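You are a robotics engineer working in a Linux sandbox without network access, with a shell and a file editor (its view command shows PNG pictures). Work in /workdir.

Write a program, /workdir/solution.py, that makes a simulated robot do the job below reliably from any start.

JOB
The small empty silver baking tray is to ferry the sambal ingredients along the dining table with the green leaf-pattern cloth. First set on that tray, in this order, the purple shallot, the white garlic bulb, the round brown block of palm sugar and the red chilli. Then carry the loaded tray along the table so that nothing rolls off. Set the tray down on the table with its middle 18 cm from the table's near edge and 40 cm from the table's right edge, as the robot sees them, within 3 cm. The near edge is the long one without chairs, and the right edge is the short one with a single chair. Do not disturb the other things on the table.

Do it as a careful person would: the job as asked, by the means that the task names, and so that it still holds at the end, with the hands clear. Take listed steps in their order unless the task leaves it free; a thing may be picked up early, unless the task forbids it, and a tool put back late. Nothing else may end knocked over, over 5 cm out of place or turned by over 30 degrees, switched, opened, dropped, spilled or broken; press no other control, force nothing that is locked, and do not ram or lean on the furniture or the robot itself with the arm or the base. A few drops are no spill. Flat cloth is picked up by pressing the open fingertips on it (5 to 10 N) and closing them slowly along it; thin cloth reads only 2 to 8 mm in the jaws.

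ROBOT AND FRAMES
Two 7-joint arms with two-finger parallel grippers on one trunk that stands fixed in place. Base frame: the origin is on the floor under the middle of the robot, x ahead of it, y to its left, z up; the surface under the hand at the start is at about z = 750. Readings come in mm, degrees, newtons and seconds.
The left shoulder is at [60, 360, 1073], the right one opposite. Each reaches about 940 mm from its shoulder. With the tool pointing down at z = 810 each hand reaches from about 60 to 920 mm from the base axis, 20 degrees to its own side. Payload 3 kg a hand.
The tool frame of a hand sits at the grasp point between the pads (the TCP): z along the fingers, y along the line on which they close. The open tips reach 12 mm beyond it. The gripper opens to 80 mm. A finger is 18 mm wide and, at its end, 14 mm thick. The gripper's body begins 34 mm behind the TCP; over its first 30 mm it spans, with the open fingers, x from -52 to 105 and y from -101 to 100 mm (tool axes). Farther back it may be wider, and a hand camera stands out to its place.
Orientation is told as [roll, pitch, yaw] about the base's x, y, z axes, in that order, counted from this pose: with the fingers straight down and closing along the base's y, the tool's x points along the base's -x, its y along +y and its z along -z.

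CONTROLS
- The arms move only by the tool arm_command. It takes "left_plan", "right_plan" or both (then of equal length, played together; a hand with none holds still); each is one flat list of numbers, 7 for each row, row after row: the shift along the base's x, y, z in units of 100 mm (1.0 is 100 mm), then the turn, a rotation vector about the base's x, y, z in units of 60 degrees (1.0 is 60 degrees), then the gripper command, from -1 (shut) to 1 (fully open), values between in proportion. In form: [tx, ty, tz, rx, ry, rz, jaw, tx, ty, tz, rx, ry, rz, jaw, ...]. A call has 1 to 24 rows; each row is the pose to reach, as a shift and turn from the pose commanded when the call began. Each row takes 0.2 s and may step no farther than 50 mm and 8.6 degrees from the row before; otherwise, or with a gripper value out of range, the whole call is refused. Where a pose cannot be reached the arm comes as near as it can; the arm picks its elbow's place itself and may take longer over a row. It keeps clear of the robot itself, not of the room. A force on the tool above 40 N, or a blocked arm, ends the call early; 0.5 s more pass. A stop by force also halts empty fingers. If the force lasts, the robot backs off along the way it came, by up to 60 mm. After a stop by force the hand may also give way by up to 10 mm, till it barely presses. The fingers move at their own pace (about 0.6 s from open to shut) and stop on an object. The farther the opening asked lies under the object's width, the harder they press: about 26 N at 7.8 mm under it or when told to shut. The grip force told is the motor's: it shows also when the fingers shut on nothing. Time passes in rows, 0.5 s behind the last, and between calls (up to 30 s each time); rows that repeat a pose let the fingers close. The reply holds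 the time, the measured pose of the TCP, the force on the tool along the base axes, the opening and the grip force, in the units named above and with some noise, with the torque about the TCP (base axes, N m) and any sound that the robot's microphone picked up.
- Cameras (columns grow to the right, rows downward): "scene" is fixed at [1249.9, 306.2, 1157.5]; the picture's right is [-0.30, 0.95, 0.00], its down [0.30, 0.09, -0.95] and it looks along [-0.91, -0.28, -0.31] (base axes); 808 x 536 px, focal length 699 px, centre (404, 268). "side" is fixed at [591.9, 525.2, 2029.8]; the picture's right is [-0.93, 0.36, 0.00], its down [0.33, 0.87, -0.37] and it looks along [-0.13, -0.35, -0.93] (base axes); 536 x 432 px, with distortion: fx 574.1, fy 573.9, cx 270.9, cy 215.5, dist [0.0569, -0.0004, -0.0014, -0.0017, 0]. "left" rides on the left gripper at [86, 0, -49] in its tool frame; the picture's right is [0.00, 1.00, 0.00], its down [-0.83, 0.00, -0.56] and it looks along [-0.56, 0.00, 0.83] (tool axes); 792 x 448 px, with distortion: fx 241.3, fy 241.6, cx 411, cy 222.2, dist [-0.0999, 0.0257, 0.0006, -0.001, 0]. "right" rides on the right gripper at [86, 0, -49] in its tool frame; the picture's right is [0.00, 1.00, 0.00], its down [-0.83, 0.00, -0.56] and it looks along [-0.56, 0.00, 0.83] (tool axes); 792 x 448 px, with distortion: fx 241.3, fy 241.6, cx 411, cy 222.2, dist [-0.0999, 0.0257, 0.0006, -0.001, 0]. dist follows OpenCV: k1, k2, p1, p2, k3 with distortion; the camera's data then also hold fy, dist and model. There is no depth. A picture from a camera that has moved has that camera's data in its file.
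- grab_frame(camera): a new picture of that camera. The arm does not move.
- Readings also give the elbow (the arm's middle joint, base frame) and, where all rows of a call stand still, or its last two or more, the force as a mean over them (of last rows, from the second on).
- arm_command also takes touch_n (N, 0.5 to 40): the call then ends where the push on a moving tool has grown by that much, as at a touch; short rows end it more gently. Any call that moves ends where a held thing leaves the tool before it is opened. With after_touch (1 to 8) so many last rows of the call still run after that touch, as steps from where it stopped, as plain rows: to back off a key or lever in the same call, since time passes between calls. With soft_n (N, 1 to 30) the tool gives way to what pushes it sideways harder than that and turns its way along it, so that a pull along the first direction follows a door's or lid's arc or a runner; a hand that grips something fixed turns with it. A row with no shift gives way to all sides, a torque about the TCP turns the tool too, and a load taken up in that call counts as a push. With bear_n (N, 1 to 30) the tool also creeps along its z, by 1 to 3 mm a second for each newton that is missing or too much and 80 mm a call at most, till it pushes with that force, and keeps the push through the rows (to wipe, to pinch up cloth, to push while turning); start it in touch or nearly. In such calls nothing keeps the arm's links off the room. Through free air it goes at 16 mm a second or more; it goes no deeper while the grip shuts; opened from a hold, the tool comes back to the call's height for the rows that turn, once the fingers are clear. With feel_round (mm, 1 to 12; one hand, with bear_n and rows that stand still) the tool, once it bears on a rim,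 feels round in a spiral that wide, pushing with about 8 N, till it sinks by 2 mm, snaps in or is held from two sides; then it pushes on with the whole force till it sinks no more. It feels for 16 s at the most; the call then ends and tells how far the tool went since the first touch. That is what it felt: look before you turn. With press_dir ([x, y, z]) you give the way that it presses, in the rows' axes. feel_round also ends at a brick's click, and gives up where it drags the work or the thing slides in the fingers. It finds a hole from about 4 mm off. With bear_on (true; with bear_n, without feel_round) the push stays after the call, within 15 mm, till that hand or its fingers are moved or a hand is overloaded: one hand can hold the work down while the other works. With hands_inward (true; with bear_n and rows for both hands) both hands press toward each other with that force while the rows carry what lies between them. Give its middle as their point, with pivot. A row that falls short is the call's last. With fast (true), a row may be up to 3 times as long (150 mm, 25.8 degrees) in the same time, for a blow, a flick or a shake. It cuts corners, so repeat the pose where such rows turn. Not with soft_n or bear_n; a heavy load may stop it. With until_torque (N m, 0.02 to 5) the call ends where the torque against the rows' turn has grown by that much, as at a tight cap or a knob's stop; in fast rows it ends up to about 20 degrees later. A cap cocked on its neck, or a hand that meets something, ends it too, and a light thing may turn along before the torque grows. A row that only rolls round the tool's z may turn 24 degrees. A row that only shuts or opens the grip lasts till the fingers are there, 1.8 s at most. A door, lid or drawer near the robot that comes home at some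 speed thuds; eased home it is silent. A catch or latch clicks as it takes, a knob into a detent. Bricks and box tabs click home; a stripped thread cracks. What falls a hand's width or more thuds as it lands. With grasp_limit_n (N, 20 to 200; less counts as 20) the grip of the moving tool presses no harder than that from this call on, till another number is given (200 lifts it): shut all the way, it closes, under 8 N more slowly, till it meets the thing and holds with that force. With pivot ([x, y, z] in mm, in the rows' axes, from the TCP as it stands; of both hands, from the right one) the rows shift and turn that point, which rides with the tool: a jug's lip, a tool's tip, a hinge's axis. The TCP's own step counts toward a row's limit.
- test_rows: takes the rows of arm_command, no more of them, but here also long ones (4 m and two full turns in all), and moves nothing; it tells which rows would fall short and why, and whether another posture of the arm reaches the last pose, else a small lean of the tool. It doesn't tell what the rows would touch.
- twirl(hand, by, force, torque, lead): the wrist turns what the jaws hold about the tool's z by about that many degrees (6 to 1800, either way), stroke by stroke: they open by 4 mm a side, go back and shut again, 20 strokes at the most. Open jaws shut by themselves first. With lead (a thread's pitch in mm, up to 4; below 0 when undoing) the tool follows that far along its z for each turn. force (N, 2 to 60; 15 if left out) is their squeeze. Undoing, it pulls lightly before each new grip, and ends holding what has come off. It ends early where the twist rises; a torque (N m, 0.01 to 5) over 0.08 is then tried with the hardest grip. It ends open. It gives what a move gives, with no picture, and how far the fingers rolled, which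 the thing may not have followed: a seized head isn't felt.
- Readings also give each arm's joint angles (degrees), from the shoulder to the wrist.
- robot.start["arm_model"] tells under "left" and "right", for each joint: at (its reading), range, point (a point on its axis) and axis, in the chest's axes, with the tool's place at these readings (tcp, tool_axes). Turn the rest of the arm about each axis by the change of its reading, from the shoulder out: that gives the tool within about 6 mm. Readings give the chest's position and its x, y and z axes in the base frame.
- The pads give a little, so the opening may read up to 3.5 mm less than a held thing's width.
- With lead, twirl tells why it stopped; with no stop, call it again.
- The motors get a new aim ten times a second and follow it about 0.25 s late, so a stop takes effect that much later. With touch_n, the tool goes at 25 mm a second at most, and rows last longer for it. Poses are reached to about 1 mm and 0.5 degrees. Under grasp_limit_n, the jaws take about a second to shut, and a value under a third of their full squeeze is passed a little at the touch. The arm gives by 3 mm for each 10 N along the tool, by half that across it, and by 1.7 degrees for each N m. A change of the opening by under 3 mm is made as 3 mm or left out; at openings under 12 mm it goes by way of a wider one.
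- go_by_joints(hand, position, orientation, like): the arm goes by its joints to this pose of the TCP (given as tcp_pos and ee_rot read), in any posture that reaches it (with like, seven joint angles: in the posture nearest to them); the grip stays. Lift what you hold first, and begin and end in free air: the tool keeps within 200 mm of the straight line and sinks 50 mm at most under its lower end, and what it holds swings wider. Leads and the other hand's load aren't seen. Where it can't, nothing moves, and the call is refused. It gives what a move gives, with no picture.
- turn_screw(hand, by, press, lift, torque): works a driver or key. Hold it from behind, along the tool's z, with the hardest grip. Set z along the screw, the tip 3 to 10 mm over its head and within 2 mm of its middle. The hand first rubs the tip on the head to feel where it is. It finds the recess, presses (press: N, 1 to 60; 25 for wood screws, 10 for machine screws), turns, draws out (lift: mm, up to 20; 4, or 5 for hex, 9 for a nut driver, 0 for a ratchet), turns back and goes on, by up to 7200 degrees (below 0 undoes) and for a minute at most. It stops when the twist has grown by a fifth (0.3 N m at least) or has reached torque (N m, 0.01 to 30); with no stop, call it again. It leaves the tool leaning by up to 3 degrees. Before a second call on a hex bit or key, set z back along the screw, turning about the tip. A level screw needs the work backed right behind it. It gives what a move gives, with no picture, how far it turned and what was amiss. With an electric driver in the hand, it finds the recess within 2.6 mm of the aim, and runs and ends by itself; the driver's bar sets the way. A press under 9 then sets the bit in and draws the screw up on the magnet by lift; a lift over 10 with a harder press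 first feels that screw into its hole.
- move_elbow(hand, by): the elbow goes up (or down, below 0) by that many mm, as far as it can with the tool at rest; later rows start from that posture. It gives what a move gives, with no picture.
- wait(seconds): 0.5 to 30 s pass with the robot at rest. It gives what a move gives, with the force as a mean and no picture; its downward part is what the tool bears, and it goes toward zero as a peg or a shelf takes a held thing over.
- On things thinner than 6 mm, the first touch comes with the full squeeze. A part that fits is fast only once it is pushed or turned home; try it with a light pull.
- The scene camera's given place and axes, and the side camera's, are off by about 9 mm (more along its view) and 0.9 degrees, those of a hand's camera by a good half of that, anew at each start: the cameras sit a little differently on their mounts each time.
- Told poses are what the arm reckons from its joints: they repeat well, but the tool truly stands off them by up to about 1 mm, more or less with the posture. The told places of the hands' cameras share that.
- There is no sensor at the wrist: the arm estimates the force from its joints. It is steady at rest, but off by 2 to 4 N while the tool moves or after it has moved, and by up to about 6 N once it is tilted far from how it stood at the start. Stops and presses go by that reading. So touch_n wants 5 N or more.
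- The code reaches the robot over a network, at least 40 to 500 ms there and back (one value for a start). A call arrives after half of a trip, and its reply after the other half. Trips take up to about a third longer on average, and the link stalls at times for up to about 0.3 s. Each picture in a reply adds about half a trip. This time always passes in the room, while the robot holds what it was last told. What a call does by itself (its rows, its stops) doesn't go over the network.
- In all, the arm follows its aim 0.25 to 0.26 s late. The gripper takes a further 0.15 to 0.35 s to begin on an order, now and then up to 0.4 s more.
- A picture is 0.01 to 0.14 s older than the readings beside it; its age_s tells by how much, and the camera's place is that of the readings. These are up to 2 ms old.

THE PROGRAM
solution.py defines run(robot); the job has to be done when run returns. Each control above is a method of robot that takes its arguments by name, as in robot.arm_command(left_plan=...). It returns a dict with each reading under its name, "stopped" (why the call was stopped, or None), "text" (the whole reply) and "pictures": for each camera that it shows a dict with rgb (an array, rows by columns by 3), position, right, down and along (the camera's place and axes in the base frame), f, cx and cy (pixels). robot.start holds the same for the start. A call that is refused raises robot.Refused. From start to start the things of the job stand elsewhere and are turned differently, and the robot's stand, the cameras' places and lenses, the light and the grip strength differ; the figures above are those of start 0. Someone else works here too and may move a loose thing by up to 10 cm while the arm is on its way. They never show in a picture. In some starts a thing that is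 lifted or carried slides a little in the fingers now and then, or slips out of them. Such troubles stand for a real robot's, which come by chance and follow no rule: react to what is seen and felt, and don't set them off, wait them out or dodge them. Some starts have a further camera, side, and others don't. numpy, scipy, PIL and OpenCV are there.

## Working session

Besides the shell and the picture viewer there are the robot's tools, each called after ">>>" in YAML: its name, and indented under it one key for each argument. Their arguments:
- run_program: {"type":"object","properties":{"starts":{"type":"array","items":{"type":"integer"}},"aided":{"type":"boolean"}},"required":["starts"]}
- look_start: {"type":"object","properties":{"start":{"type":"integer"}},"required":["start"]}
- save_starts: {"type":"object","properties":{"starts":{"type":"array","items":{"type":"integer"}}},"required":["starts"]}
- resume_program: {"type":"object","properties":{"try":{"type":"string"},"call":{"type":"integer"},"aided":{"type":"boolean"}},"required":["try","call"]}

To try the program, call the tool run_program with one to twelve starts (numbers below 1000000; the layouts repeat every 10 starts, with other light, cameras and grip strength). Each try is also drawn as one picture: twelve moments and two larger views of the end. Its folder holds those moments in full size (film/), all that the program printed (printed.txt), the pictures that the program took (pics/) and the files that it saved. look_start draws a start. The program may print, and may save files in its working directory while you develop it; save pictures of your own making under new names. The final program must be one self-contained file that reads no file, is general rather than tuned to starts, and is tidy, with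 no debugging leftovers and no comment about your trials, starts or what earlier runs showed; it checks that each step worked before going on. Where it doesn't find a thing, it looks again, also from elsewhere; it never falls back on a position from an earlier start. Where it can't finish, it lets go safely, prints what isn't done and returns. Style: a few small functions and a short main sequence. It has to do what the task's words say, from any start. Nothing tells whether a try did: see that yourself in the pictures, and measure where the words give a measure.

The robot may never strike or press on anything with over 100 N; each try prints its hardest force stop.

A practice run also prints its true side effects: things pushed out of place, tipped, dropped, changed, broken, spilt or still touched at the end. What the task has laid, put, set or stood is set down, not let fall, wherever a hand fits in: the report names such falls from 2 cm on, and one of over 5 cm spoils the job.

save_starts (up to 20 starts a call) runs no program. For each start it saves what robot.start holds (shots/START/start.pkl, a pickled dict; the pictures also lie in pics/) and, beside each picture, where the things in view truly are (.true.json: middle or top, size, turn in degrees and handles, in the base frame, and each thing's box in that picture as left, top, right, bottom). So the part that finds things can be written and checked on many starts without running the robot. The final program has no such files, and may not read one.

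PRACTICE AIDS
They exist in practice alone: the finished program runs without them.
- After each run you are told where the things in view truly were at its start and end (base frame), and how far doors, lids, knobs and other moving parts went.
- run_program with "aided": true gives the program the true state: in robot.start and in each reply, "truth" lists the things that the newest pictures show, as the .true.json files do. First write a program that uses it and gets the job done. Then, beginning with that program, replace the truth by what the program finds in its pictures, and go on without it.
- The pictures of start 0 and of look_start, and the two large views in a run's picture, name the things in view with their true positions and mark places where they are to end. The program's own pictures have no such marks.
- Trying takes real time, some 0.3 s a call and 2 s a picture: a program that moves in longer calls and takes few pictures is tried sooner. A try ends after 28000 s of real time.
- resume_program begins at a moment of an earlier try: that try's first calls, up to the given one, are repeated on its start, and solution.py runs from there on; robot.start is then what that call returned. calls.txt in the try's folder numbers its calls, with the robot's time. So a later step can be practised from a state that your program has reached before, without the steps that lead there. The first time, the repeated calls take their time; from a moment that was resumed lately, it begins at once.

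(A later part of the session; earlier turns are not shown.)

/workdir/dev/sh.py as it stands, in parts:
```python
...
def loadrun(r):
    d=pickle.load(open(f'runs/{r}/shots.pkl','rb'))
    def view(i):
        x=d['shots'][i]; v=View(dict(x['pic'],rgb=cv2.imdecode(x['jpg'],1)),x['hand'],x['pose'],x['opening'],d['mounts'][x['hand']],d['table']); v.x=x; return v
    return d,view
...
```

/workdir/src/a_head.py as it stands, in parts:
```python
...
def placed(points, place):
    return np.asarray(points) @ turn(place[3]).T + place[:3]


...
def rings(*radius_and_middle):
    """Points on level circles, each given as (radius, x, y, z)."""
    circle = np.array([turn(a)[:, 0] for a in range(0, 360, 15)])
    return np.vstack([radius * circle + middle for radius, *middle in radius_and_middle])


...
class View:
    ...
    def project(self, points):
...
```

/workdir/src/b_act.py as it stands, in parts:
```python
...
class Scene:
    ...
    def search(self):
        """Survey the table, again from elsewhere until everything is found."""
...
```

```bash
cd /workdir && for s in 27 29; do echo == $s; grep -v '^\[[0-9]*\]      \.' runs/010_start$s/log.txt | cut -c1-230; cat runs/010_start$s/printed.txt; done
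```

```text
== 27
[26]   locate tray #0+12 True [513.7 342.7 750.4  90.2] q [0.11, 0.18, 0.59] err [ 1.7 -0.3] 
[26]   locate shallot #0+12 True [486.  203.8 750.4   0. ] q [0.2, 0.17, 0.81] err [ 2.  -0.2] 
[26]   locate garlic #0+12 True [ 574.4 -201.8  750.4    0. ] q [0.18, 0.19, 0.65] err [1.4 0.2] 
[26]   locate palm sugar #0+12 True [476.4  31.2 750.4   0. ] q [0.14, 0.13, 0.71] err [0.4 0.2] 
[26]   locate chilli #0+12 True [738.1 -99.8 750.4 217. ] q [0.1, 0.15, 0.45] err [8.1 9.2] 
[42] PLAN shallot 4.1 ('left', (0, 0, 16.0), 0, 0, 0) [486.  203.8 750.4  60. ] [561.7 357.9 754.4  15.2] destinations 0.8s
[45]   locate shallot #12+1 True [484.4 203.8 750.4   0. ] q [0.91] err [ 0.4 -0.2] 
[47]   locate shallot #13+1 True [483.8 203.8 750.4   0. ] q [0.85] err [-0.2 -0.2] 
[54]    lower left -0.2  [0.3, 0.0, 0.7]
[57] TAKE shallot True
[57]    TRUTH shallot [484.0, 204.0, 770.0] -> [561.0, 357.0, 792.0] tilt 6
[61]   locate tray #14+1 True [512.7 342.6 750.4  90.6] q [0.51, 0.01, 0.15, 0.33] err [ 0.7 -0.4] 
[61]    TRUTH shallot [560.0, 357.0, 792.0] -> [561.0, 357.0, 774.0] tilt 6
[66]    lower left 1.3 touch [-1.3, -0.6, 1.2]
[66] BRING shallot True
[70]   locate shallot #15+1 True [560.5 359.9 754.4  15. ] q [0.89] err [0.5 0.9] 
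[70] PLAN garlic 3.1 ('left', (0, 0, 19.0), 0, 0, 0) [ 574.4 -201.8  750.4   15. ] [469.6 364.5 754.4   0.2] destinations 0.5s
[76]   locate garlic #16+1 True [ 573.5 -201.7  750.4    0. ] q [0.75] err [0.5 0.3] 
[78]   locate garlic #17+1 True [ 574.3 -201.6  750.4    0. ] q [0.62] err [1.3 0.4] 
[87]    lower left 0.2  [0.7, -1.5, 1.8]
[90] TAKE garlic True
[90]    TRUTH garlic bulb [573.0, -201.0, 774.0] -> [470.0, 349.0, 796.0] tilt 0
[96]    TRUTH garlic bulb [470.0, 349.0, 796.0] -> [469.0, 365.0, 797.0] tilt 0
[97]   locate tray #18+1 True [510.1 344.2 750.4  91.4] q [0.64] err [-1.9  1.2] 
[97]    TRUTH garlic bulb [469.0, 365.0, 797.0] -> [469.0, 365.0, 778.0] tilt 0
[101]    lower left 0.1 touch [-1.2, 0.3, 0.9]
[101] BRING garlic True
[105]   locate garlic #19+1 True [469.8 365.1 754.4  -0.1] q [0.62] err [0.8 0.1] 
[105] PLAN palm sugar 1.6 ('left', (0, 0, 28.0), 0, 0, 0) [476.4  31.2 750.4   0. ] [516.8 320.7 754.4   0.2] destinations 0.4s
[110]   locate palm sugar #20+1 True [478.3  31.2 750.4   0. ] q [0.83] err [2.3 0.2] 
[113]   locate palm sugar #21+1 True [477.7  31.3 750.4   0. ] q [0.81] err [1.7 0.3] 
[119]    lower left -0.0  [-0.9, -0.7, 0.3]
[122] TAKE palm sugar True
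[122]    TRUTH palm sugar block [476.0, 31.0, 773.0] -> [514.0, 320.0, 794.0] tilt 0
[126]   locate tray #22+1 True [513.2 343.9 750.4  89.8] q [0.7] err [1.2 0.9] 
[126]    TRUTH palm sugar block [514.0, 321.0, 795.0] -> [514.0, 320.0, 776.0] tilt 0
[130]    lower left 0.3 touch [0.6, -1.5, 1.5]
[130] BRING palm sugar True
[134]   locate palm sugar #23+1 True [516.3 321.3 754.4   0.4] q [0.59] err [2.3 0.3] 
[141] PLAN chilli 29.3 ('right', (0, 0, 14.5), 0, 0, 180) [738.1 -99.8 750.4 217. ] [ 488.2 -150.   750.4  547. ] halfway 2.7s
[148]   locate chilli #24+1 True [ 733.6 -106.1  750.4  213.5] q [0.66] err [3.6 2.9] 
[151]   locate chilli #25+1 True [ 737.9 -100.1  750.4  216. ] q [0.6] err [7.9 8.9] 
[157]    lower right -2.7 touch [0.5, 0.2, 0.6]
[162] TAKE chilli True
[162]    TRUTH chilli [730.0, -109.0, 758.0] -> [519.0, -109.0, 775.0] tilt 0
[165]    TRUTH chilli [519.0, -109.0, 775.0] -> [520.0, -108.0, 758.0] tilt 0
[168]    lower right 0.5 touch [-0.7, -0.7, 0.6]
[168] BRING chilli True
[172]   locate chilli #26+1 True [ 521.4 -107.6  750.4 -145.3] q [0.72] err [1.4 1.4] MOVED
[181] PLAN chilli 13.2 ('left', (0, 0, 14.5), 0, 0, 180) [ 521.4 -107.6  750.4 -145.3] [513.5 406.7 754.4 180.2] destinations 2.7s
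[188]   locate chilli #27+1 True [ 524.1 -105.4  750.4 -145.1] q [0.67] err [4.1 3.6] 
[191]   locate chilli #28+1 True [ 526.6 -101.6  750.4 -143.8] q [0.64] err [6.6 7.4] 
[197]    lower left -2.3 touch [0.4, -0.8, 0.5]
[201] TAKE chilli True
[201]    TRUTH chilli [519.0, -109.0, 758.0] -> [502.0, 405.0, 808.0] tilt 1
[207]   locate tray #29+1 True [513.2 342.7 750.4  89.9] q [0.78] err [ 1.2 -0.3] 
[207]    TRUTH chilli [502.0, 405.0, 808.0] -> [502.0, 404.0, 762.0] tilt 0
[213]    lower left 0.7 touch [0.1, -1.0, 0.5]
[213] BRING chilli True
[217]   locate chilli #30+1 True [ 506.7  405.1  754.4 -181.3] q [0.77] err [4.7 1.1] 
[245]   locate tray #31+12 True [513.9 342.7 750.4  89.9] q [0.63] err [ 1.9 -0.3] 
[245]   locate shallot #31+12 True [562.3 359.6 754.4  14.7] q [0.67] err [2.3 0.6] 
[245]   locate garlic #31+12 True [468.9 365.6 754.4  -0.4] q [0.65] err [-0.1  0.6] 
[245]   locate palm sugar #31+12 True [514.5 322.6 754.4   0.1] q [0.55] err [0.5 1.6] 
[245]   locate chilli #31+12 True [ 514.2  405.9  754.4 -179.6] q [0.62] err [12.2  1.9] 
[254] PLAN tray 5.1 ('right', (-98, 0, 18.0), 1.5, 0, -90) [513.9 342.7 750.4  89.9] [ 558.2 -227.8  750.4   89.9] destinations 0.1s
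[260]   locate tray #43+1 True [512.4 342.3 750.4  90.1] q [0.86] err [ 0.4 -0.7] 
[262]   locate tray #44+1 True [512.9 343.  750.4  89.6] q [0.67] err [0.9 0. ] 
[269]    lower right -2.5 touch [0.2, 0.3, 1.1]
[271] TAKE tray True
[271]    TRUTH garlic bulb [469.0, 365.0, 778.0] -> [472.0, 361.0, 778.0] tilt 0
[271]    TRUTH chilli [502.0, 404.0, 762.0] -> [501.0, 421.0, 761.0] tilt 106
[271]    TRUTH cake tin [512.0, 343.0, 761.0] -> [511.0, 337.0, 761.0] tilt 0
[271] STOP stopped in row 5 (right hand): the held thing left the tool; the commanded pose is now the measured one time_s: 273.3
left_tcp_pos: [289.7, 520.0, 1050.3]
left_ee_rot: [0.1, 0.0, 0.0]
left_ft_force: [-1.0, 0.8, -0.1]
left_ft_torque: [-0.03, -0.16, 0.1]
left_opening: 26.6
left_finger_force: 0.1
left_joint angles: [-151.1, 82.4, 129.7, 159.4, -50.2, 95.7, 13.1]
left_elbow: [-176.9, 563.9, 1167.1]
right_tcp_pos: [514.6, 211.6, 799.9]
right_ee_rot: [1.7, -0.4, 0.1]
right_ft_force: [-0.6, 1.3, 0.2]
right_ft_torque: [-0.23, -0.01, -0.03]
right_opening: 0.0
right_finger_force: 28.7
right_joint angles: [36.4, 53.7, 19.3, 80.7, -20.1, 47.4, 61.5]
right_elbow: [285.8, -158.9, 1197.0]
right joints allow a turn about the tool's z of: [80.0, -290.0]
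chest position: [-0.1, -0.0, 1073.2]
chest axes: [[1.0, 0.0, 0.0], [0.0, 1.0, -0.0001], [0.0, 0.0001, 1.0]]
stopped in row 5 (right hand): the held thing left the tool; the commanded pose is now the measured one
[273] BRING tray False
[302]   locate tray #45+12 True [513.4 337.5 750.4  90.3] q [0.35, 0.11, 0.18, 0.63] err [2.4 0.5] MOVED
[302]   locate shallot #45+12 True [561.3 355.5 754.4  15.1] q [0.73] err [1.3 0.5] 
[302]   locate garlic #45+12 True [472.2 361.9 754.4  -0. ] q [0.59] err [0.2 0.9] 
[302]   locate palm sugar #45+12 True [514.9 320.6 754.4   0.5] q [0.52] err [0.9 2.6] 
[302]   locate chilli #45+12 True [514.  421.6 754.4 186. ] q [0.01, 0.1, 0.14, 0.6] err [13.   0.6] MOVED
[315] PLAN tray 5.1 ('right', (-98, 0, 18.0), 1.5, 0, -90) [513.4 337.5 750.4  90.3] [ 558.2 -227.8  750.4   90.3] destinations 0.1s
[321]   locate tray #57+1 True [512.  337.2 750.4  90.1] q [0.84] err [1.  0.2] 
[324]   locate tray #58+1 True [511.2 337.5 750.4  89.7] q [0.68] err [0.2 0.5] 
[330]    lower right -2.4 touch [-1.0, -0.3, 1.6]
[333] TAKE tray True
[333]    TRUTH shallot [560.0, 355.0, 774.0] -> [588.0, 5.0, 804.0] tilt 0
[333]    TRUTH garlic bulb [472.0, 361.0, 778.0] -> [500.0, 10.0, 808.0] tilt 0
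[333]    TRUTH palm sugar block [514.0, 318.0, 776.0] -> [543.0, -32.0, 806.0] tilt 0
[333]    TRUTH chilli [501.0, 421.0, 761.0] -> [529.0, 70.0, 791.0] tilt 106
[333]    TRUTH cake tin [511.0, 337.0, 761.0] -> [540.0, -13.0, 791.0] tilt 0
[338]    TRUTH shallot [588.0, 5.0, 804.0] -> [606.0, -209.0, 804.0] tilt 1
[338]    TRUTH garlic bulb [500.0, 10.0, 808.0] -> [518.0, -204.0, 808.0] tilt 1
[338]    TRUTH palm sugar block [543.0, -32.0, 806.0] -> [560.0, -246.0, 806.0] tilt 1
[338]    TRUTH chilli [529.0, 70.0, 791.0] -> [547.0, -143.0, 792.0] tilt 106
[338]    TRUTH cake tin [540.0, -13.0, 791.0] -> [557.0, -227.0, 791.0] tilt 1
[342]    TRUTH shallot [606.0, -209.0, 804.0] -> [606.0, -210.0, 775.0] tilt 0
[342]    TRUTH garlic bulb [518.0, -204.0, 808.0] -> [518.0, -204.0, 779.0] tilt 0
[342]    TRUTH palm sugar block [560.0, -246.0, 806.0] -> [560.0, -247.0, 777.0] tilt 0
[342]    TRUTH chilli [547.0, -143.0, 792.0] -> [547.0, -144.0, 763.0] tilt 106
[342]    TRUTH cake tin [557.0, -227.0, 791.0] -> [557.0, -228.0, 762.0] tilt 0
[347]    lower right 0.4 touch [0.5, -1.3, -2.6]
[347] BRING tray True
[351]   locate tray #59+1 True [ 558.3 -228.1  750.4   90.4] q [0.77] err [ 0.3 -0.1] 
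[378]   locate tray #60+12 True [ 558.6 -226.7  750.4   89.5] q [0.71] err [0.6 1.3] 
[378]   locate shallot #60+12 True [ 607.8 -208.8  754.4   14.3] q [0.72] err [1.8 0.2] 
[378]   locate garlic #60+12 True [ 519.2 -203.4  754.4   -0.8] q [0.67] err [1.2 0.6] 
[378]   locate palm sugar #60+12 True [ 561.9 -247.1  754.4    0. ] q [0.44, 0.13, 0.12, 0.44] err [ 1.9 -1.1] 
[378]   locate chilli #60+12 True [ 560.  -143.9  754.4  184.2] q [0.58] err [13.   0.1] 
[392] END table [ 378.2 -627.8  750.4    0. ] goal [ 558.2 -227.8  750.4]
== 29
[13]   locate tray #0+12 True [452.7 341.3 749.2  90.4] q [0.12, 0.2, 0.65] err [1.7 0.3] 
[13]   locate shallot #0+12 True [525.2 160.1 749.2   0. ] q [0.23, 0.25, 0.79] err [1.2 0.1] 
[13]   locate garlic #0+12 True [533.4 -37.1 749.2   0. ] q [0.19, 0.21, 0.65] err [ 0.4 -0.1] 
[13]   locate palm sugar #0+12 True [537.6  56.9 749.2   0. ] q [0.11, 0.12, 0.66] err [-0.4  0.9] 
[13]   locate chilli #0+12 True [ 635.9 -165.3  749.2  248.2] q [0.1, 0.13, 0.61] err [1.9 7.7] 
[26] PLAN shallot 3.4 ('left', (0, 0, 16.0), 0, 0, 0) [525.2 160.1 749.2  30. ] [500.6 356.6 753.2  15.4] destinations 0.5s
[29]   locate shallot #12+1 True [523.8 160.1 749.2   0. ] q [0.91] err [-0.2  0.1] 
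[30]   locate shallot #13+1 True [524.4 160.6 749.2   0. ] q [0.93] err [0.4 0.6] 
[36]    lower left 0.4  [-0.1, -3.5, 1.9]
[38] TAKE shallot True
[38]    TRUTH shallot [524.0, 161.0, 770.0] -> [500.0, 357.0, 792.0] tilt 0
[40]   locate tray #14+1 True [450.3 341.5 749.2  90.5] q [0.58, 0.01, 0.02, 0.44] err [-0.7  0.5] 
[40]    TRUTH shallot [500.0, 357.0, 792.0] -> [500.0, 356.0, 774.0] tilt 0
[43]    lower left 0.2 touch [-0.6, -1.6, 2.1]
[43] BRING shallot True
[46]   locate shallot #15+1 True [500.2 356.7 753.2  15.7] q [0.93] err [0.2 0.7] 
[46] PLAN garlic 2.7 ('left', (0, 0, 19.0), 0, 0, 0) [533.4 -37.1 749.2  30. ] [408.5 363.  753.2  15.4] destinations 0.3s
[50]   locate garlic #16+1 True [533.1 -37.  749.2   0. ] q [0.72] err [ 0.1 -0. ] 
[53]   locate garlic #17+1 True [533.1 -36.3 749.2   0. ] q [0.67] err [0.1 0.7] 
[58]    lower left -0.3  [-0.3, -2.2, 1.5]
[61] TAKE garlic True
[61]    TRUTH garlic bulb [532.0, -36.0, 774.0] -> [407.0, 363.0, 797.0] tilt 1
[65]   locate tray #18+1 True [454.1 342.3 749.2  90.3] q [0.45, 0.26, 0.41, 0.46] err [3.1 1.3] 
[65]    TRUTH garlic bulb [407.0, 363.0, 797.0] -> [408.0, 363.0, 778.0] tilt 0
[68]    lower left -0.3 touch [-1.6, 0.1, 2.2]
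[68] BRING garlic True
[71]   locate garlic #19+1 True [408.4 364.5 753.2  15.8] q [0.37, 0.37, 0.06, 0.05, 0.37] err [0.4 1.5] 
[71] PLAN palm sugar 2.1 ('left', (0, 0, 28.0), 0, 0, 0) [537.6  56.9 749.2  15. ] [455.8 319.3 753.2   0.4] destinations 0.3s
[75]   locate palm sugar #20+1 True [539.6  56.9 749.2   0. ] q [0.73] err [1.6 0.9] 
[76]   locate palm sugar #21+1 True [539.3  56.8 749.2   0. ] q [0.77] err [1.3 0.8] 
[81]    lower left 0.2  [-1.6, -1.7, 1.1]
[84] TAKE palm sugar True
[84]    TRUTH palm sugar block [537.0, 58.0, 773.0] -> [453.0, 319.0, 794.0] tilt 0
[86]   locate tray #22+1 True [461.  341.5 749.2  89.6] q [0.66] err [10.   0.5] 
[86]    TRUTH palm sugar block [453.0, 319.0, 794.0] -> [454.0, 319.0, 777.0] tilt 0
[89]    lower left 0.3 touch [1.6, -2.3, -0.3]
[89] BRING palm sugar True
[92]   locate palm sugar #23+1 True [454.5 319.7 753.2   0.1] q [0.56] err [1.5 1.7] 
[92] PLAN chilli 31.4 ('left', (0, 0, 14.5), 0, 0, 0) [ 635.9 -165.3  749.2  248.2] [452.2 405.3 753.2   0.4] destinations 2.2s
[102]   locate chilli #24+1 True [ 636.8 -166.9  749.2  247.4] q [0.63] err [2.8 6.1] 
[104]   locate chilli #25+1 True [ 637.7 -164.8  749.2  248.2] q [0.55] err [3.7 8.2] 
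[108]    lower left 25.2 touch [0.0, 0.2, 2.6]
[108] TAKE chilli False
[110] PLAN chilli 31.7 ('left', (0, 0, 14.5), 0, 0, 0) [ 637.7 -164.8  749.2  248.2] [452.2 405.3 753.2   0.4] destinations 2.3s
[113]   locate chilli #26+1 True [ 636.  -171.1  749.2  245.7] q [0.67] err [2.  1.9] 
[115]   locate chilli #27+1 True [ 636.4 -166.8  749.2  246.7] q [0.53] err [2.4 6.2] 
[118]    lower left 25.1 touch [0.8, -2.4, 0.0]
[118] TAKE chilli False
[120] PLAN chilli 31.8 ('left', (0, 0, 14.5), 0, 0, 0) [ 636.4 -166.8  749.2  246.7] [452.2 405.3 753.2   0.4] destinations 2.3s
[123]   locate chilli #28+1 True [ 635.2 -172.6  749.2  245.9] q [0.72] err [1.2 0.4] 
[125]   locate chilli #29+1 True [ 636.9 -164.   749.2  249.8] q [0.5] err [2.9 9. ] 
[129]    lower left 21.7 touch [-1.4, -1.3, -0.5]
[129] TAKE chilli False
[131] PLAN chilli 31.3 ('left', (0, 0, 14.5), 0, 0, 0) [ 636.9 -164.   749.2  249.8] [452.2 405.3 753.2   0.4] destinations 2.3s
[134]   locate chilli #30+1 True [ 635.6 -171.3  749.2  245.8] q [0.66] err [1.6 1.7] 
[136]   locate chilli #31+1 True [ 635.7 -167.2  749.2  247.6] q [0.64] err [1.7 5.8] 
[140]    lower left 21.9 touch [1.0, -1.1, -1.1]
[140] TAKE chilli False
[142] PLAN chilli 31.8 ('left', (0, 0, 14.5), 0, 0, 0) [ 635.7 -167.2  749.2  247.6] [452.2 405.3 753.2   0.4] destinations 2.3s
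[146]   locate chilli #32+1 True [ 634.5 -174.2  749.2  245.2] q [0.7] err [ 0.5 -1.2] 
[147]   locate chilli #33+1 True [ 635.1 -170.5  749.2  246.1] q [0.6] err [1.1 2.5] 
[151]    lower left 23.0 touch [0.8, 0.0, 1.4]
[151] TAKE chilli False
[153] PLAN chilli 32.4 ('left', (0, 0, 14.5), 0, 0, 0) [ 635.1 -170.5  749.2  246.1] [452.2 405.3 753.2   0.4] destinations 2.3s
[156]   locate chilli #34+1 True [ 636.8 -168.5  749.2  246.5] q [0.64] err [2.8 4.5] 
[158]   locate chilli #35+1 True [ 635.4 -170.9  749.2  246.4] q [0.62] err [1.4 2.1] 
[162]    lower left 21.8 touch [-1.9, -2.2, -0.4]
[162] TAKE chilli False
[164] PLAN chilli 32.5 ('left', (0, 0, 14.5), 0, 0, 0) [ 635.4 -170.9  749.2  246.4] [452.2 405.3 753.2   0.4] destinations 2.3s
[167]   locate chilli #36+1 True [ 636.2 -169.9  749.2  245.9] q [0.67] err [2.2 3.1] 
[168]   locate chilli #37+1 True [ 636.2 -166.6  749.2  247.9] q [0.59] err [2.2 6.4] 
[173]    lower left 20.0 touch [-0.1, -2.5, 0.8]
[173] TAKE chilli False
[174] PLAN chilli 31.7 ('left', (0, 0, 14.5), 0, 0, 0) [ 636.2 -166.6  749.2  247.9] [452.2 405.3 753.2   0.4] destinations 2.3s
[178]   locate chilli #38+1 True [ 636.2 -171.2  749.2  245.7] q [0.64] err [2.2 1.8] 
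[179]   locate chilli #39+1 True [ 635.2 -169.4  749.2  246.8] q [0.67] err [1.2 3.6] 
[184]    lower left 19.7 touch [-0.3, -1.2, 2.3]
[184] TAKE chilli False
[186] PLAN chilli 32.1 ('left', (0, 0, 14.5), 0, 0, 0) [ 635.2 -169.4  749.2  246.8] [452.2 405.3 753.2   0.4] destinations 2.3s
[189]   locate chilli #40+1 True [ 635.4 -171.8  749.2  245.6] q [0.7] err [1.4 1.2] 
[191]   locate chilli #41+1 True [ 634.8 -168.8  749.2  247.5] q [0.65] err [0.8 4.2] 
[195]    lower left 18.4 touch [-0.6, 0.0, 2.1]
[195] TAKE chilli False
[197] PLAN chilli 31.9 ('left', (0, 0, 14.5), 0, 0, 0) [ 634.8 -168.8  749.2  247.5] [452.2 405.3 753.2   0.4] destinations 2.4s
[200]   locate chilli #42+1 True [ 636.  -172.5  749.2  245.2] q [0.62] err [2.  0.5] 
[202]   locate chilli #43+1 True [ 635.8 -169.9  749.2  246.3] q [0.66] err [1.8 3.1] 
[207]    lower left 16.2 touch [0.0, 0.1, -1.6]
[207] TAKE chilli False
[208] PLAN chilli 32.4 ('left', (0, 0, 14.5), 0, 0, 0) [ 635.8 -169.9  749.2  246.3] [452.2 405.3 753.2   0.4] destinations 2.3s
[212]   locate chilli #44+1 True [ 635.3 -172.1  749.2  246.1] q [0.69] err [1.3 0.9] 
[213]   locate chilli #45+1 True [ 635.7 -168.7  749.2  246.5] q [0.67] err [1.7 4.3] 
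[218]    lower left 15.2 touch [0.9, -2.5, -1.4]
[218] TAKE chilli False
[219] PLAN chilli 32.1 ('left', (0, 0, 14.5), 0, 0, 0) [ 635.7 -168.7  749.2  246.5] [452.2 405.3 753.2   0.4] destinations 2.2s
[222]   locate chilli #46+1 True [ 635.2 -172.2  749.2  245.6] q [0.69] err [1.2 0.8] 
[224]   locate chilli #47+1 True [ 636.4 -165.6  749.2  247.9] q [0.63] err [2.4 7.4] 
[229]    lower left 13.6 touch [-1.3, -2.7, -0.1]
[229] TAKE chilli False
[230] PLAN chilli 31.6 ('left', (0, 0, 14.5), 0, 0, 0) [ 636.4 -165.6  749.2  247.9] [452.2 405.3 753.2   0.4] destinations 2.4s
[234]   locate chilli #48+1 True [ 636.1 -171.4  749.2  245.5] q [0.68] err [2.1 1.6] 
[236]   locate chilli #49+1 True [ 635.6 -167.   749.2  247.5] q [0.61] err [1.6 6. ] 
[241]    lower left 2.6 touch [0.1, -1.6, -1.1]
[244] TAKE chilli True
[244]    TRUTH chilli [635.0, -174.0, 758.0] -> [458.0, 407.0, 799.0] tilt 0
[249]   locate tray #50+1 True [449.  342.4 749.2  90.9] q [0.45, 0.24, 0.17, 0.41] err [-2.   1.4] 
[249]    TRUTH chilli [458.0, 408.0, 799.0] -> [458.0, 407.0, 762.0] tilt 0
[255]    lower left 6.2 touch [-0.7, -0.2, 0.1]
[255] BRING chilli True
[258]   locate chilli #51+1 True [447.9 405.9 753.2   1.1] q [0.75] err [-10.1  -1.1] 
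[276]   locate tray #52+12 True [453.2 341.  749.2  90.2] q [0.67] err [2.2 0. ] 
[276]   locate shallot #52+12 True [501.1 356.1 753.2  15.5] q [0.76] err [1.1 0.1] 
[276]   locate garlic #52+12 True [409.3 364.2 753.2   0. ] q [0.39, 0.39, 0.19, 0.21, 0.39] err [1.3 1.2] 
[276]   locate palm sugar #52+12 True [453.4 320.5 753.2  -0.1] q [0.55] err [0.4 2.5] 
[276]   locate chilli #52+12 True [448.6 405.8 753.2   0.9] q [0.58] err [-9.4 -1.2] 
[284] PLAN tray 5.3 ('right', (-98, 0, 18.0), 1.5, 0, -90) [453.2 341.  749.2  90.2] [ 558.2 -176.8  749.2   90.2] destinations 0.1s
[290]   locate tray #64+1 True [451.5 340.9 749.2  89.8] q [0.75] err [ 0.5 -0.1] 
[291]   locate tray #65+1 False None q [0.3, 0.1, 0.05, 0.27] err  
[293]   locate tray #66+1 True [451.9 341.  749.2  89.7] q [0.78] err [ 0.9 -0. ] 
[304]    lower right -1.4 touch [-0.4, -2.5, -0.1]
[306] TAKE tray True
[306]    TRUTH shallot [500.0, 357.0, 774.0] -> [571.0, 16.0, 800.0] tilt 1
[306]    TRUTH garlic bulb [408.0, 364.0, 778.0] -> [479.0, 24.0, 805.0] tilt 1
[306]    TRUTH palm sugar block [453.0, 319.0, 776.0] -> [524.0, -22.0, 804.0] tilt 1
[306]    TRUTH chilli [458.0, 408.0, 762.0] -> [530.0, 67.0, 787.0] tilt 1
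[306]    TRUTH cake tin [451.0, 342.0, 761.0] -> [522.0, 1.0, 788.0] tilt 1
[312]    TRUTH shallot [571.0, 16.0, 800.0] -> [608.0, -162.0, 799.0] tilt 1
[312]    TRUTH garlic bulb [479.0, 24.0, 805.0] -> [516.0, -154.0, 804.0] tilt 1
[312]    TRUTH palm sugar block [524.0, -22.0, 804.0] -> [561.0, -200.0, 803.0] tilt 1
[312]    TRUTH chilli [530.0, 67.0, 787.0] -> [567.0, -111.0, 786.0] tilt 1
[312]    TRUTH cake tin [522.0, 1.0, 788.0] -> [559.0, -177.0, 787.0] tilt 1
[315]    TRUTH shallot [608.0, -162.0, 799.0] -> [607.0, -162.0, 774.0] tilt 0
[315]    TRUTH garlic bulb [516.0, -154.0, 804.0] -> [515.0, -154.0, 778.0] tilt 0
[315]    TRUTH palm sugar block [561.0, -200.0, 803.0] -> [560.0, -200.0, 777.0] tilt 0
[315]    TRUTH chilli [567.0, -111.0, 786.0] -> [566.0, -110.0, 762.0] tilt 0
[315]    TRUTH cake tin [559.0, -177.0, 787.0] -> [558.0, -177.0, 761.0] tilt 0
[319]    lower right 1.4 touch [-1.3, -1.9, -3.1]
[319] BRING tray True
[322]   locate tray #67+1 True [ 558.1 -176.5  749.2   90.1] q [0.79] err [ 0.1 -0.5] 
[341]   locate tray #68+12 True [ 558.4 -175.6  749.2   89.8] q [0.73] err [0.4 0.4] 
[341]   locate shallot #68+12 True [ 608.1 -160.7  753.2   15.1] q [0.76] err [1.1 0.3] 
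[341]   locate garlic #68+12 True [ 515.7 -153.3  753.2   -0.5] q [0.61] err [0.7 0.7] 
[341]   locate palm sugar #68+12 True [ 560.3 -199.5  753.2   -0.5] q [0.45, 0.13, 0.12, 0.45] err [ 0.3 -0.5] 
[341]   locate chilli #68+12 True [ 554.6 -111.5  753.2    0.2] q [0.58] err [-10.4  -1.5] 
[352] END table [ 378.2 -576.8  749.2    0. ] goal [ 558.2 -176.8  749.2]
```

View /workdir/runs/010_start29/film.png

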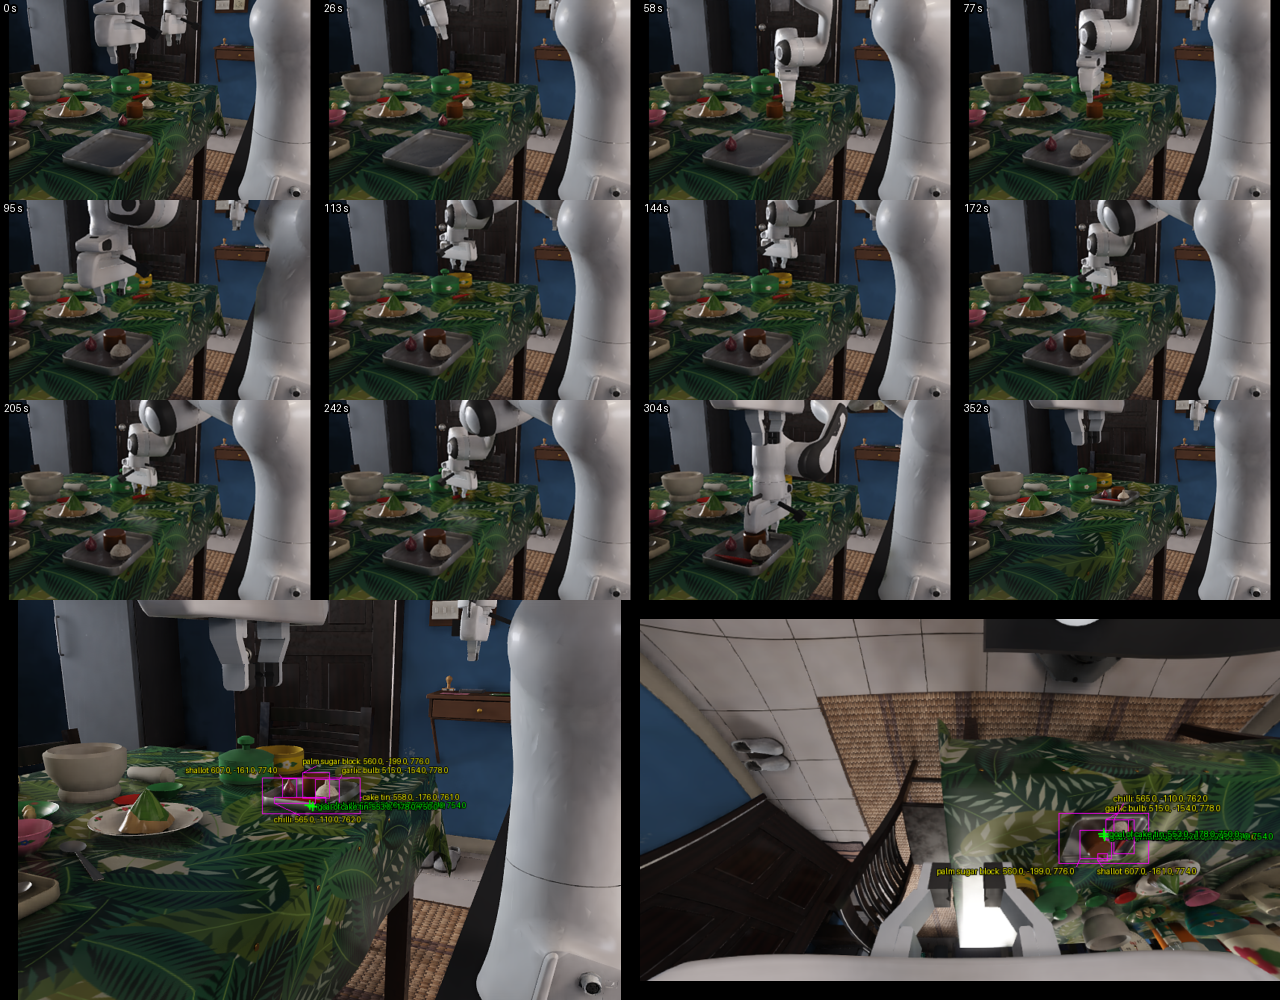

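```bash
cd /workdir && cat > dev/odd.py <<'EOF'
import sys,re,glob
for d in sorted(glob.glob(f'runs/{sys.argv[1]}_start*'), key=lambda s:int(s.split('start')[1])):
    print('==',d, open(d+'/printed.txt').read().strip()[:300])
    held=None; L=open(d+'/log.txt').read().split('\n'); qs={}
    for l in L:
        if not l.startswith('['): continue
        show=False
        m=re.search(r'TAKE (.*) True',l)
        if m: held=m.group(1)
        if 'BRING' in l: held=None
        if 'False' in l or 'STOP' in l or 'SOUND' in l or 'TEST' in l or 'MOVED' in l: show=True
        m=re.search(r'PLAN \D* ([\d.]+) ',l)
        if m and float(m.group(1))>12: show=True
        m=re.search(r'locate (\D*) #\S+ True .* q \[(.*)\] err (\[(.*)\])?',l)
        if m:
            q=sorted(map(float,m.group(2).split(','))); qs.setdefault(m.group(1),[]).append(q[-1])
            if m.group(4):
                e=list(map(float,m.group(4).split())); e=(e[0]**2+e[1]**2)**.5
                if e>(17 if m.group(1)=='chilli' else 6): show=True
        m=re.search(r'lower \w+ (\S+)',l)
        if m and abs(float(m.group(1)))>4: show=True
        if 'TRUTH' in l and (held is None or (held!='tray' and held.split()[0] not in l)): show=True
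        if show: print('  ',l[:190].replace('time_s',''))
    print('   minq',{k:min(v) for k,v in qs.items()})
EOF
python3 dev/odd.py 010 | grep -v -e 'PLAN chilli 3[12]' -e 'TAKE chilli False' | cut -c1-200; grep -n -A6 'lower right -2.5' runs/010_start27/log.txt | cut -c1-200; grep -A12 'lower right -2.4' runs/010_start27/log.txt | grep '  \. ' | cut -c1-200
```

```text
== runs/010_start22 
   [64]   locate tray #18+1 True [592.9 162.4 751.1   1. ] q [0.57, 0.46, 0.59, 0.57] err [14.9 20.4] MOVED
   [86] PLAN palm sugar 14.4 ('right', (0, 0, 28.8), 0, -8, 0) [ 828.4 -132.9  751.1  -30. ] [579.3 120.6 755.1   0.5] destinations 0.2s
   [109] PLAN chilli 12.3 ('right', (0, 0, 14.5), 0, 0, 0) [ 661.1 -230.4  751.1   62.8] [575.5 206.6 755.1   0.5] destinations 0.5s
   minq {'tray': 0.49, 'shallot': 0.75, 'garlic': 0.59, 'palm sugar': 0.49, 'chilli': 0.5}
== runs/010_start23 
   minq {'tray': 0.53, 'shallot': 0.71, 'garlic': 0.53, 'palm sugar': 0.48, 'chilli': 0.56}
== runs/010_start24 
   [77]   locate tray #18+1 False None q [0.3, 0.14, 0.3, 0.4] err  
   [79]   locate tray #19+1 False None q [0.4, 0.1, 0.31] err  
   [120]   locate tray #24+1 False None q [0.27, 0.34, 0.4, 0.37] err  
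   [122]   locate tray #25+1 False None q [0.43, 0.19, 0.19, 0.39] err  
   [166]    lower left -5.2 touch [1.0, -0.6, 1.8]
   [216]   locate tray #45+1 False None q [0.19, 0.13, 0.19] err  
   [229]    lower right -6.1 touch [-0.1, -2.6, 1.8]
   minq {'tray': 0.49, 'shallot': 0.64, 'garlic': 0.35, 'palm sugar': 0.51, 'chilli': 0.53}
== runs/010_start25 
   [57] PLAN garlic 14.4 ('right', (0, 0, 19.8), 0, -8, 0) [ 512.5 -336.9  751.6   15. ] [444.9 345.4 755.6  15. ] destinations 0.3s
   [77]   locate tray #18+1 False None q [0.36, 0.02, 0.37, 0.42] err  
   [113]   locate tray #24+1 True [500.5 323.3 751.6  88.4] q [0.53, 0.43, 0.39, 0.56] err [11.5  0.3] 
   [119] PLAN chilli 13.0 ('left', (0, 0, 14.5), 0, 0, 0) [651.9 -12.9 751.6 268.1] [495.3 388.  755.6  -0.7] destinations 2.3s
   [190]   locate tray #43+1 False None q [0.23, 0.05, 0.09, 0.26] err  
   [220]    lower right 6.6 touch [-0.7, -0.6, -2.8]
   minq {'tray': 0.45, 'shallot': 0.65, 'garlic': 0.41, 'palm sugar': 0.48, 'chilli': 0.55}
== runs/010_start26 
   [62]   locate tray #18+1 True [502.8 180.5 748.   90.8] q [0.43, 0.05, 0.3, 0.43] err [5.8 2.5] 
   [114]   locate tray #26+1 False None q [0.36, 0.21, 0.26, 0.36] err  
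   [164]   locate tray #42+1 False None q [0.33, 0.27, 0.12, 0.23] err  
   minq {'tray': 0.43, 'shallot': 0.65, 'garlic': 0.47, 'palm sugar': 0.51, 'chilli': 0.51}
== runs/010_start27 
   [141] PLAN chilli 29.3 ('right', (0, 0, 14.5), 0, 0, 180) [738.1 -99.8 750.4 217. ] [ 488.2 -150.   750.4  547. ] halfway 2.7s
   [172]   locate chilli #26+1 True [ 521.4 -107.6  750.4 -145.3] q [0.72] err [1.4 1.4] MOVED
   [181] PLAN chilli 13.2 ('left', (0, 0, 14.5), 0, 0, 180) [ 521.4 -107.6  750.4 -145.3] [513.5 406.7 754.4 180.2] destinations 2.7s
   [271] STOP stopped in row 5 (right hand): the held thing left the tool; the commanded pose is now the measured one : 273.3
   [273] BRING tray False
   [302]   locate tray #45+12 True [513.4 337.5 750.4  90.3] q [0.35, 0.11, 0.18, 0.63] err [2.4 0.5] MOVED
   [302]   locate chilli #45+12 True [514.  421.6 754.4 186. ] q [0.01, 0.1, 0.14, 0.6] err [13.   0.6] MOVED
   minq {'tray': 0.51, 'shallot': 0.67, 'garlic': 0.59, 'palm sugar': 0.44, 'chilli': 0.45}
== runs/010_start28 
   [68]   locate tray #18+1 True [525.3 155.9 751.9   1.6] q [0.53, 0.19, 0.53, 0.53] err [ 16.3 -16.1] MOVED
   [112] PLAN chilli 15.3 ('right', (0, 0, 14.5), 0, 0, 0) [ 497.6 -312.6  751.9   83.3] [506.7 236.3 755.9   0.5] destinations 0.5s
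   minq {'tray': 0.53, 'shallot': 0.75, 'garlic': 0.46, 'palm sugar': 0.41, 'chilli': 0.56}
== runs/010_start29 
   [86]   locate tray #22+1 True [461.  341.5 749.2  89.6] q [0.66] err [10.   0.5] 
   [108]    lower left 25.2 touch [0.0, 0.2, 2.6]
   [118]    lower left 25.1 touch [0.8, -2.4, 0.0]
   [129]    lower left 21.7 touch [-1.4, -1.3, -0.5]
   [140]    lower left 21.9 touch [1.0, -1.1, -1.1]
   [151]    lower left 23.0 touch [0.8, 0.0, 1.4]
   [162]    lower left 21.8 touch [-1.9, -2.2, -0.4]
   [173]    lower left 20.0 touch [-0.1, -2.5, 0.8]
   [184]    lower left 19.7 touch [-0.3, -1.2, 2.3]
   [195]    lower left 18.4 touch [-0.6, 0.0, 2.1]
   [207]    lower left 16.2 touch [0.0, 0.1, -1.6]
   [218]    lower left 15.2 touch [0.9, -2.5, -1.4]
   [229]    lower left 13.6 touch [-1.3, -2.7, -0.1]
   [255]    lower left 6.2 touch [-0.7, -0.2, 0.1]
   [291]   locate tray #65+1 False None q [0.3, 0.1, 0.05, 0.27] err  
   minq {'tray': 0.45, 'shallot': 0.76, 'garlic': 0.37, 'palm sugar': 0.45, 'chilli': 0.5}
85:[269]    lower right -2.5 touch [0.2, 0.3, 1.1]
86-[270]      . right [512.6, 244.4, 768.7] [1.2, -0.4, 0.0] open 3.8 F [-0.6, 1.2, 0.8] grip 42.4 
87-[271] TAKE tray True
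88-[271]    TRUTH garlic bulb [469.0, 365.0, 778.0] -> [472.0, 361.0, 778.0] tilt 0
89-[271]    TRUTH chilli [502.0, 404.0, 762.0] -> [501.0, 421.0, 761.0] tilt 106
90-[271]    TRUTH cake tin [512.0, 343.0, 761.0] -> [511.0, 337.0, 761.0] tilt 0
91-[271] STOP stopped in row 5 (right hand): the held thing left the tool; the commanded pose is now the measured one time_s: 273.3
[331]      . right [512.0, 239.1, 768.9] [1.2, 0.2, -0.1] open 3.8 F [0.5, 0.7, 0.6] grip 42.4 
[333]      . right [540.8, -111.5, 798.9] [1.5, -0.2, -0.1] open 3.8 F [0.7, 0.8, -2.8] grip 42.4 
```

```bash
cd /workdir && cat src/a_head.py src/b_act.py > dev/sol.py && python3 dev/sh.py 3 010_start22:18 010_start24:18,19,20,24,25 010_start25:24,43 010_start26:26 010_start28:18 010_start29:22 010_start24:45
```

```text
(no output)
```

View /workdir/dev/m1.png

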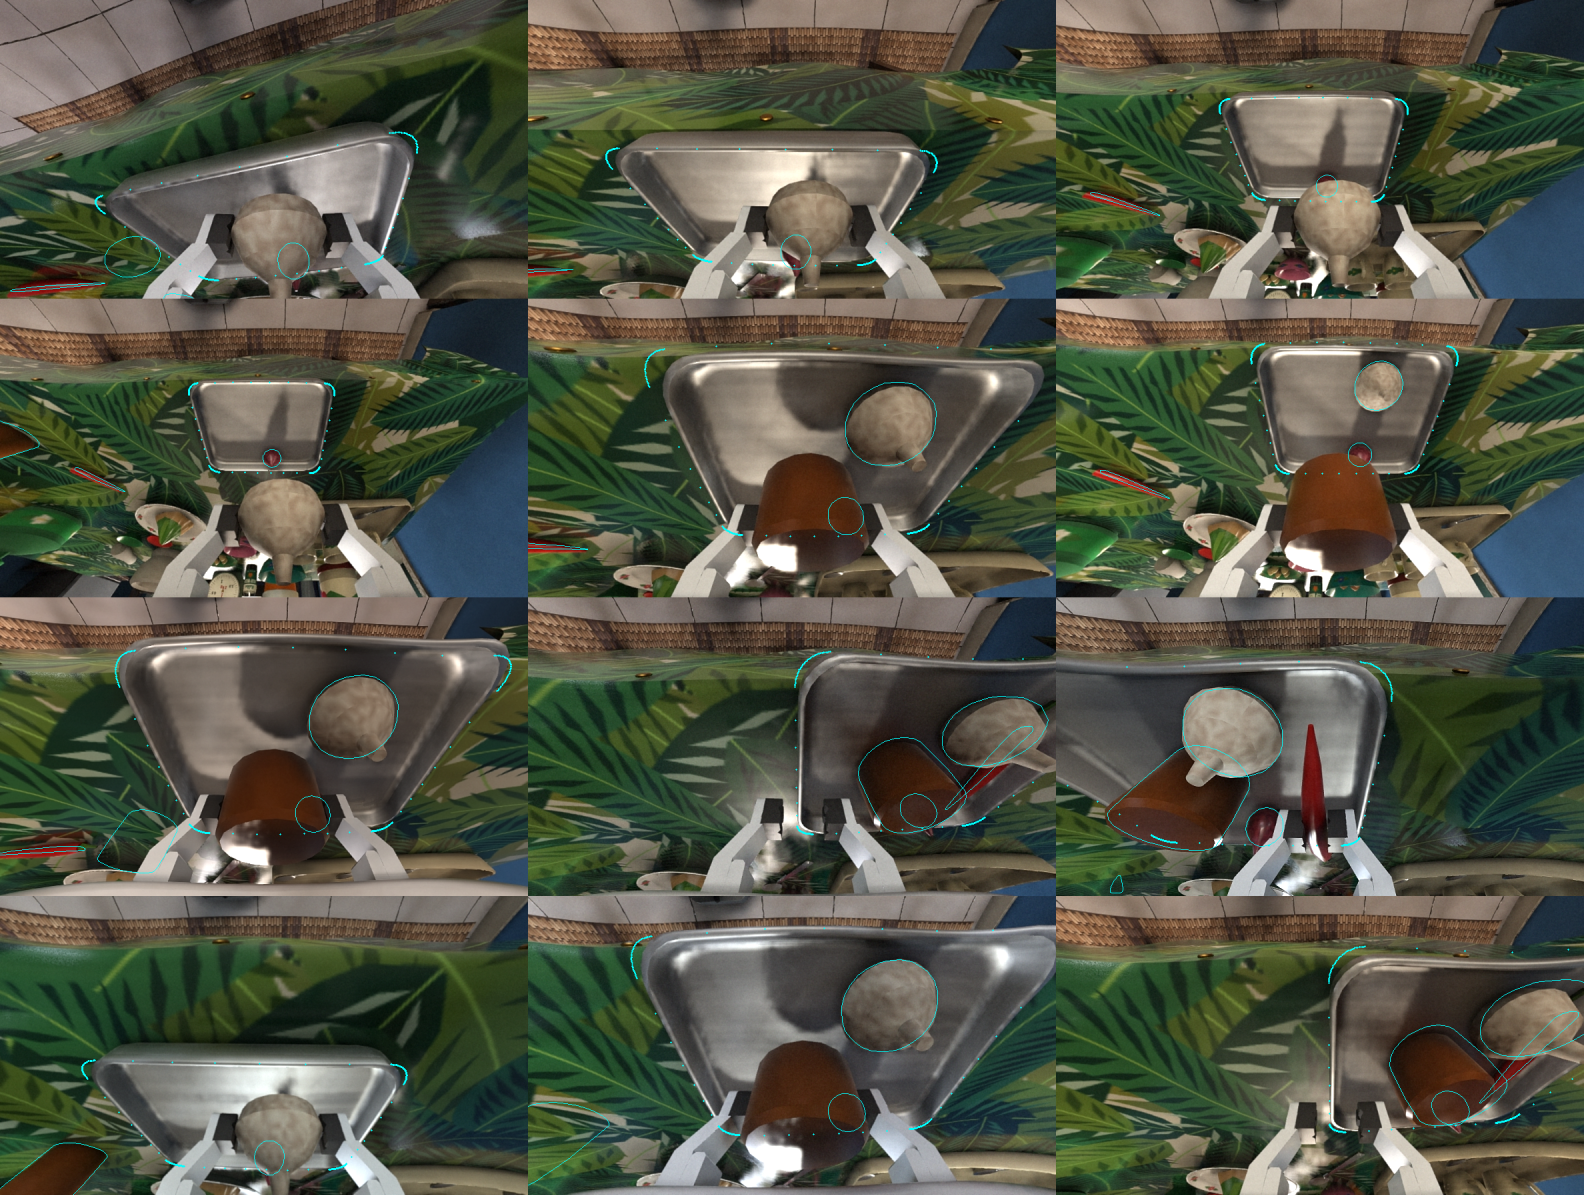

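```bash
cd /workdir && cat > dev/t8.py <<'EOF'
import sys; sys.path.insert(0,'dev')
from sh import *
import glob
for r in sorted(glob.glob('runs/010_*')):
    d,view=loadrun(r[5:]); t=d['shots'][14]['truth']
    print(r,d['table'],{h:np.round(m,2) for h,m in d['mounts'].items()},t['cake tin']['size'] if 'size' in t['cake tin'] else t['cake tin'], [t[k].get('size') for k in t if k!='cake tin'], view(0).focal, view(0).dist)
EOF
python3 dev/t8.py
```

```text
runs/010_start22 [ 475.8 -627.8  751.1    0. ] {'left': array([-1.6, -2.6,  7.9,  0.1, -0.1,  0.5]), 'right': array([ 3.6,  4.3, -4.3,  0. ,  0.3, -0.5])} [200.0, 160.0, 22.0] [[34.0, 30.0, 40.0], [50.0, 50.0, 48.0], [60.0, 60.0, 45.0], [105.0, 22.0, 16.0]] [241.3 241.6] [-0.1  0.   0.  -0.   0. ]
runs/010_start23 [ 426.2 -627.8  748.9    0. ] {'left': array([-3.7, -2.7, -3.5,  0.1, -0.3,  0.4]), 'right': array([ 0.6,  2.1,  6.4,  0.5, -0.3,  0.7])} [200.0, 160.0, 22.0] [[34.0, 30.0, 40.0], [50.0, 50.0, 48.0], [60.0, 60.0, 45.0], [105.0, 22.0, 16.0]] [241.3 241.6] [-0.1  0.   0.  -0.   0. ]
runs/010_start24 [ 427.8 -674.2  753.3    0. ] {'left': array([ 2.7,  0.5, -1.8,  0.2, -0.1,  0.1]), 'right': array([-1. ,  0.8,  1.1, -0.4, -0.5, -0.2])} [200.0, 160.0, 22.0] [[34.0, 30.0, 40.0], [50.0, 50.0, 48.0], [60.0, 60.0, 45.0], [105.0, 22.0, 16.0]] [241.3 241.6] [-0.1  0.   0.  -0.   0. ]
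runs/010_start25 [ 432.2 -676.5  751.6    0.5] {'left': array([ 0.4,  3. , -2.5,  0.2,  0.7, -0.1]), 'right': array([-0.8,  3.3,  0.3,  0.4,  0.2, -0.5])} [200.0, 160.0, 22.0] [[34.0, 30.0, 40.0], [50.0, 50.0, 48.0], [60.0, 60.0, 45.0], [105.0, 22.0, 16.0]] [241.3 241.6] [-0.1  0.   0.  -0.   0. ]
runs/010_start26 [ 426.2 -627.8  748.     0. ] {'left': array([-4. , -4.4, -3.7, -0.4,  0. , -0. ]), 'right': array([ 8.2, -5.3,  6.2, -0.4,  0.6,  0.3])} [200.0, 160.0, 22.0] [[34.0, 30.0, 40.0], [50.0, 50.0, 48.0], [60.0, 60.0, 45.0], [105.0, 22.0, 16.0]] [241.3 241.6] [-0.1  0.   0.  -0.   0. ]
runs/010_start27 [ 378.2 -627.8  750.4    0. ] {'left': array([ 0.9,  0.7,  5.8,  0.3, -0.1,  0. ]), 'right': array([-4.1,  1.3,  8.3,  0.3, -0.5,  0.2])} [200.0, 160.0, 22.0] [[34.0, 30.0, 40.0], [50.0, 50.0, 48.0], [60.0, 60.0, 45.0], [105.0, 22.0, 16.0]] [241.3 241.6] [-0.1  0.   0.  -0.   0. ]
runs/010_start28 [ 376.8 -626.2  751.9    0. ] {'left': array([-2. , -7.6,  0.7,  0.1, -0.2, -0.1]), 'right': array([-3.2,  3.9, -4.9, -0.3, -0.2, -0.1])} [200.0, 160.0, 22.0] [[34.0, 30.0, 40.0], [50.0, 50.0, 48.0], [60.0, 60.0, 45.0], [105.0, 22.0, 16.0]] [241.3 241.6] [-0.1  0.   0.  -0.   0. ]
runs/010_start29 [ 378.2 -576.8  749.2    0. ] {'left': array([-0.2, 11.6,  5.2,  0.6,  0.1,  0.8]), 'right': array([ 2.3,  0.1, -9. ,  0.5,  0.5,  0.1])} [200.0, 160.0, 22.0] [[34.0, 30.0, 40.0], [50.0, 50.0, 48.0], [60.0, 60.0, 45.0], [105.0, 22.0, 16.0]] [241.3 241.6] [-0.1  0.   0.  -0.   0. ]
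```

```bash
cd /workdir && cat > dev/t9.py <<'EOF'
import sys; sys.path.insert(0,'dev')
from sh import *
ims=[]
for a in sys.argv[1:]:
    r,i=a.split(':'); d,view=loadrun(r); v=view(int(i)); t=v.x['truth']['cake tin']
    p=np.r_[t['centre'][:2],d['table'][2],t['turn'] if 'turn' in t else t.get('yaw',90)]
    im=cv2.resize(np.clip(v.rgb[...,::-1]*1.4,0,255).astype(np.uint8),None,fx=2,fy=2,interpolation=cv2.INTER_CUBIC)
    for (a_,b_,rad,z),col in (((100,80,16,22),(255,255,0)),((93,73,14,0),(255,0,255))):
        P=placed(rings(*[(rad,x*(a_-rad),y*(b_-rad),z) for x,y in product((-1,1),repeat=2)]),p)
        h=P[cv2.convexHull(P[:,:2].astype(np.float32),returnPoints=False).ravel()]; h=np.vstack([np.linspace(a,b,12) for a,b in zip(h,np.roll(h,-1,0))])
        for q in v.project(h):
            if abs(q).max()<2000: cv2.circle(im,tuple(int(c*2+.5) for c in q),1,col,-1)
    ims.append(im[:780])
cv2.imwrite('dev/m1.png',np.vstack(ims))
print(t)
EOF
python3 dev/t9.py 010_start24:18 010_start24:24
```

```text
{'name': 'cake tin', 'centre': [504.0, 293.0, 761.0], 'size': [200.0, 160.0, 22.0], 'yaw': -90.0, 'tilt': 0, 'foot_top_z': [750.0, 772.0]}
```

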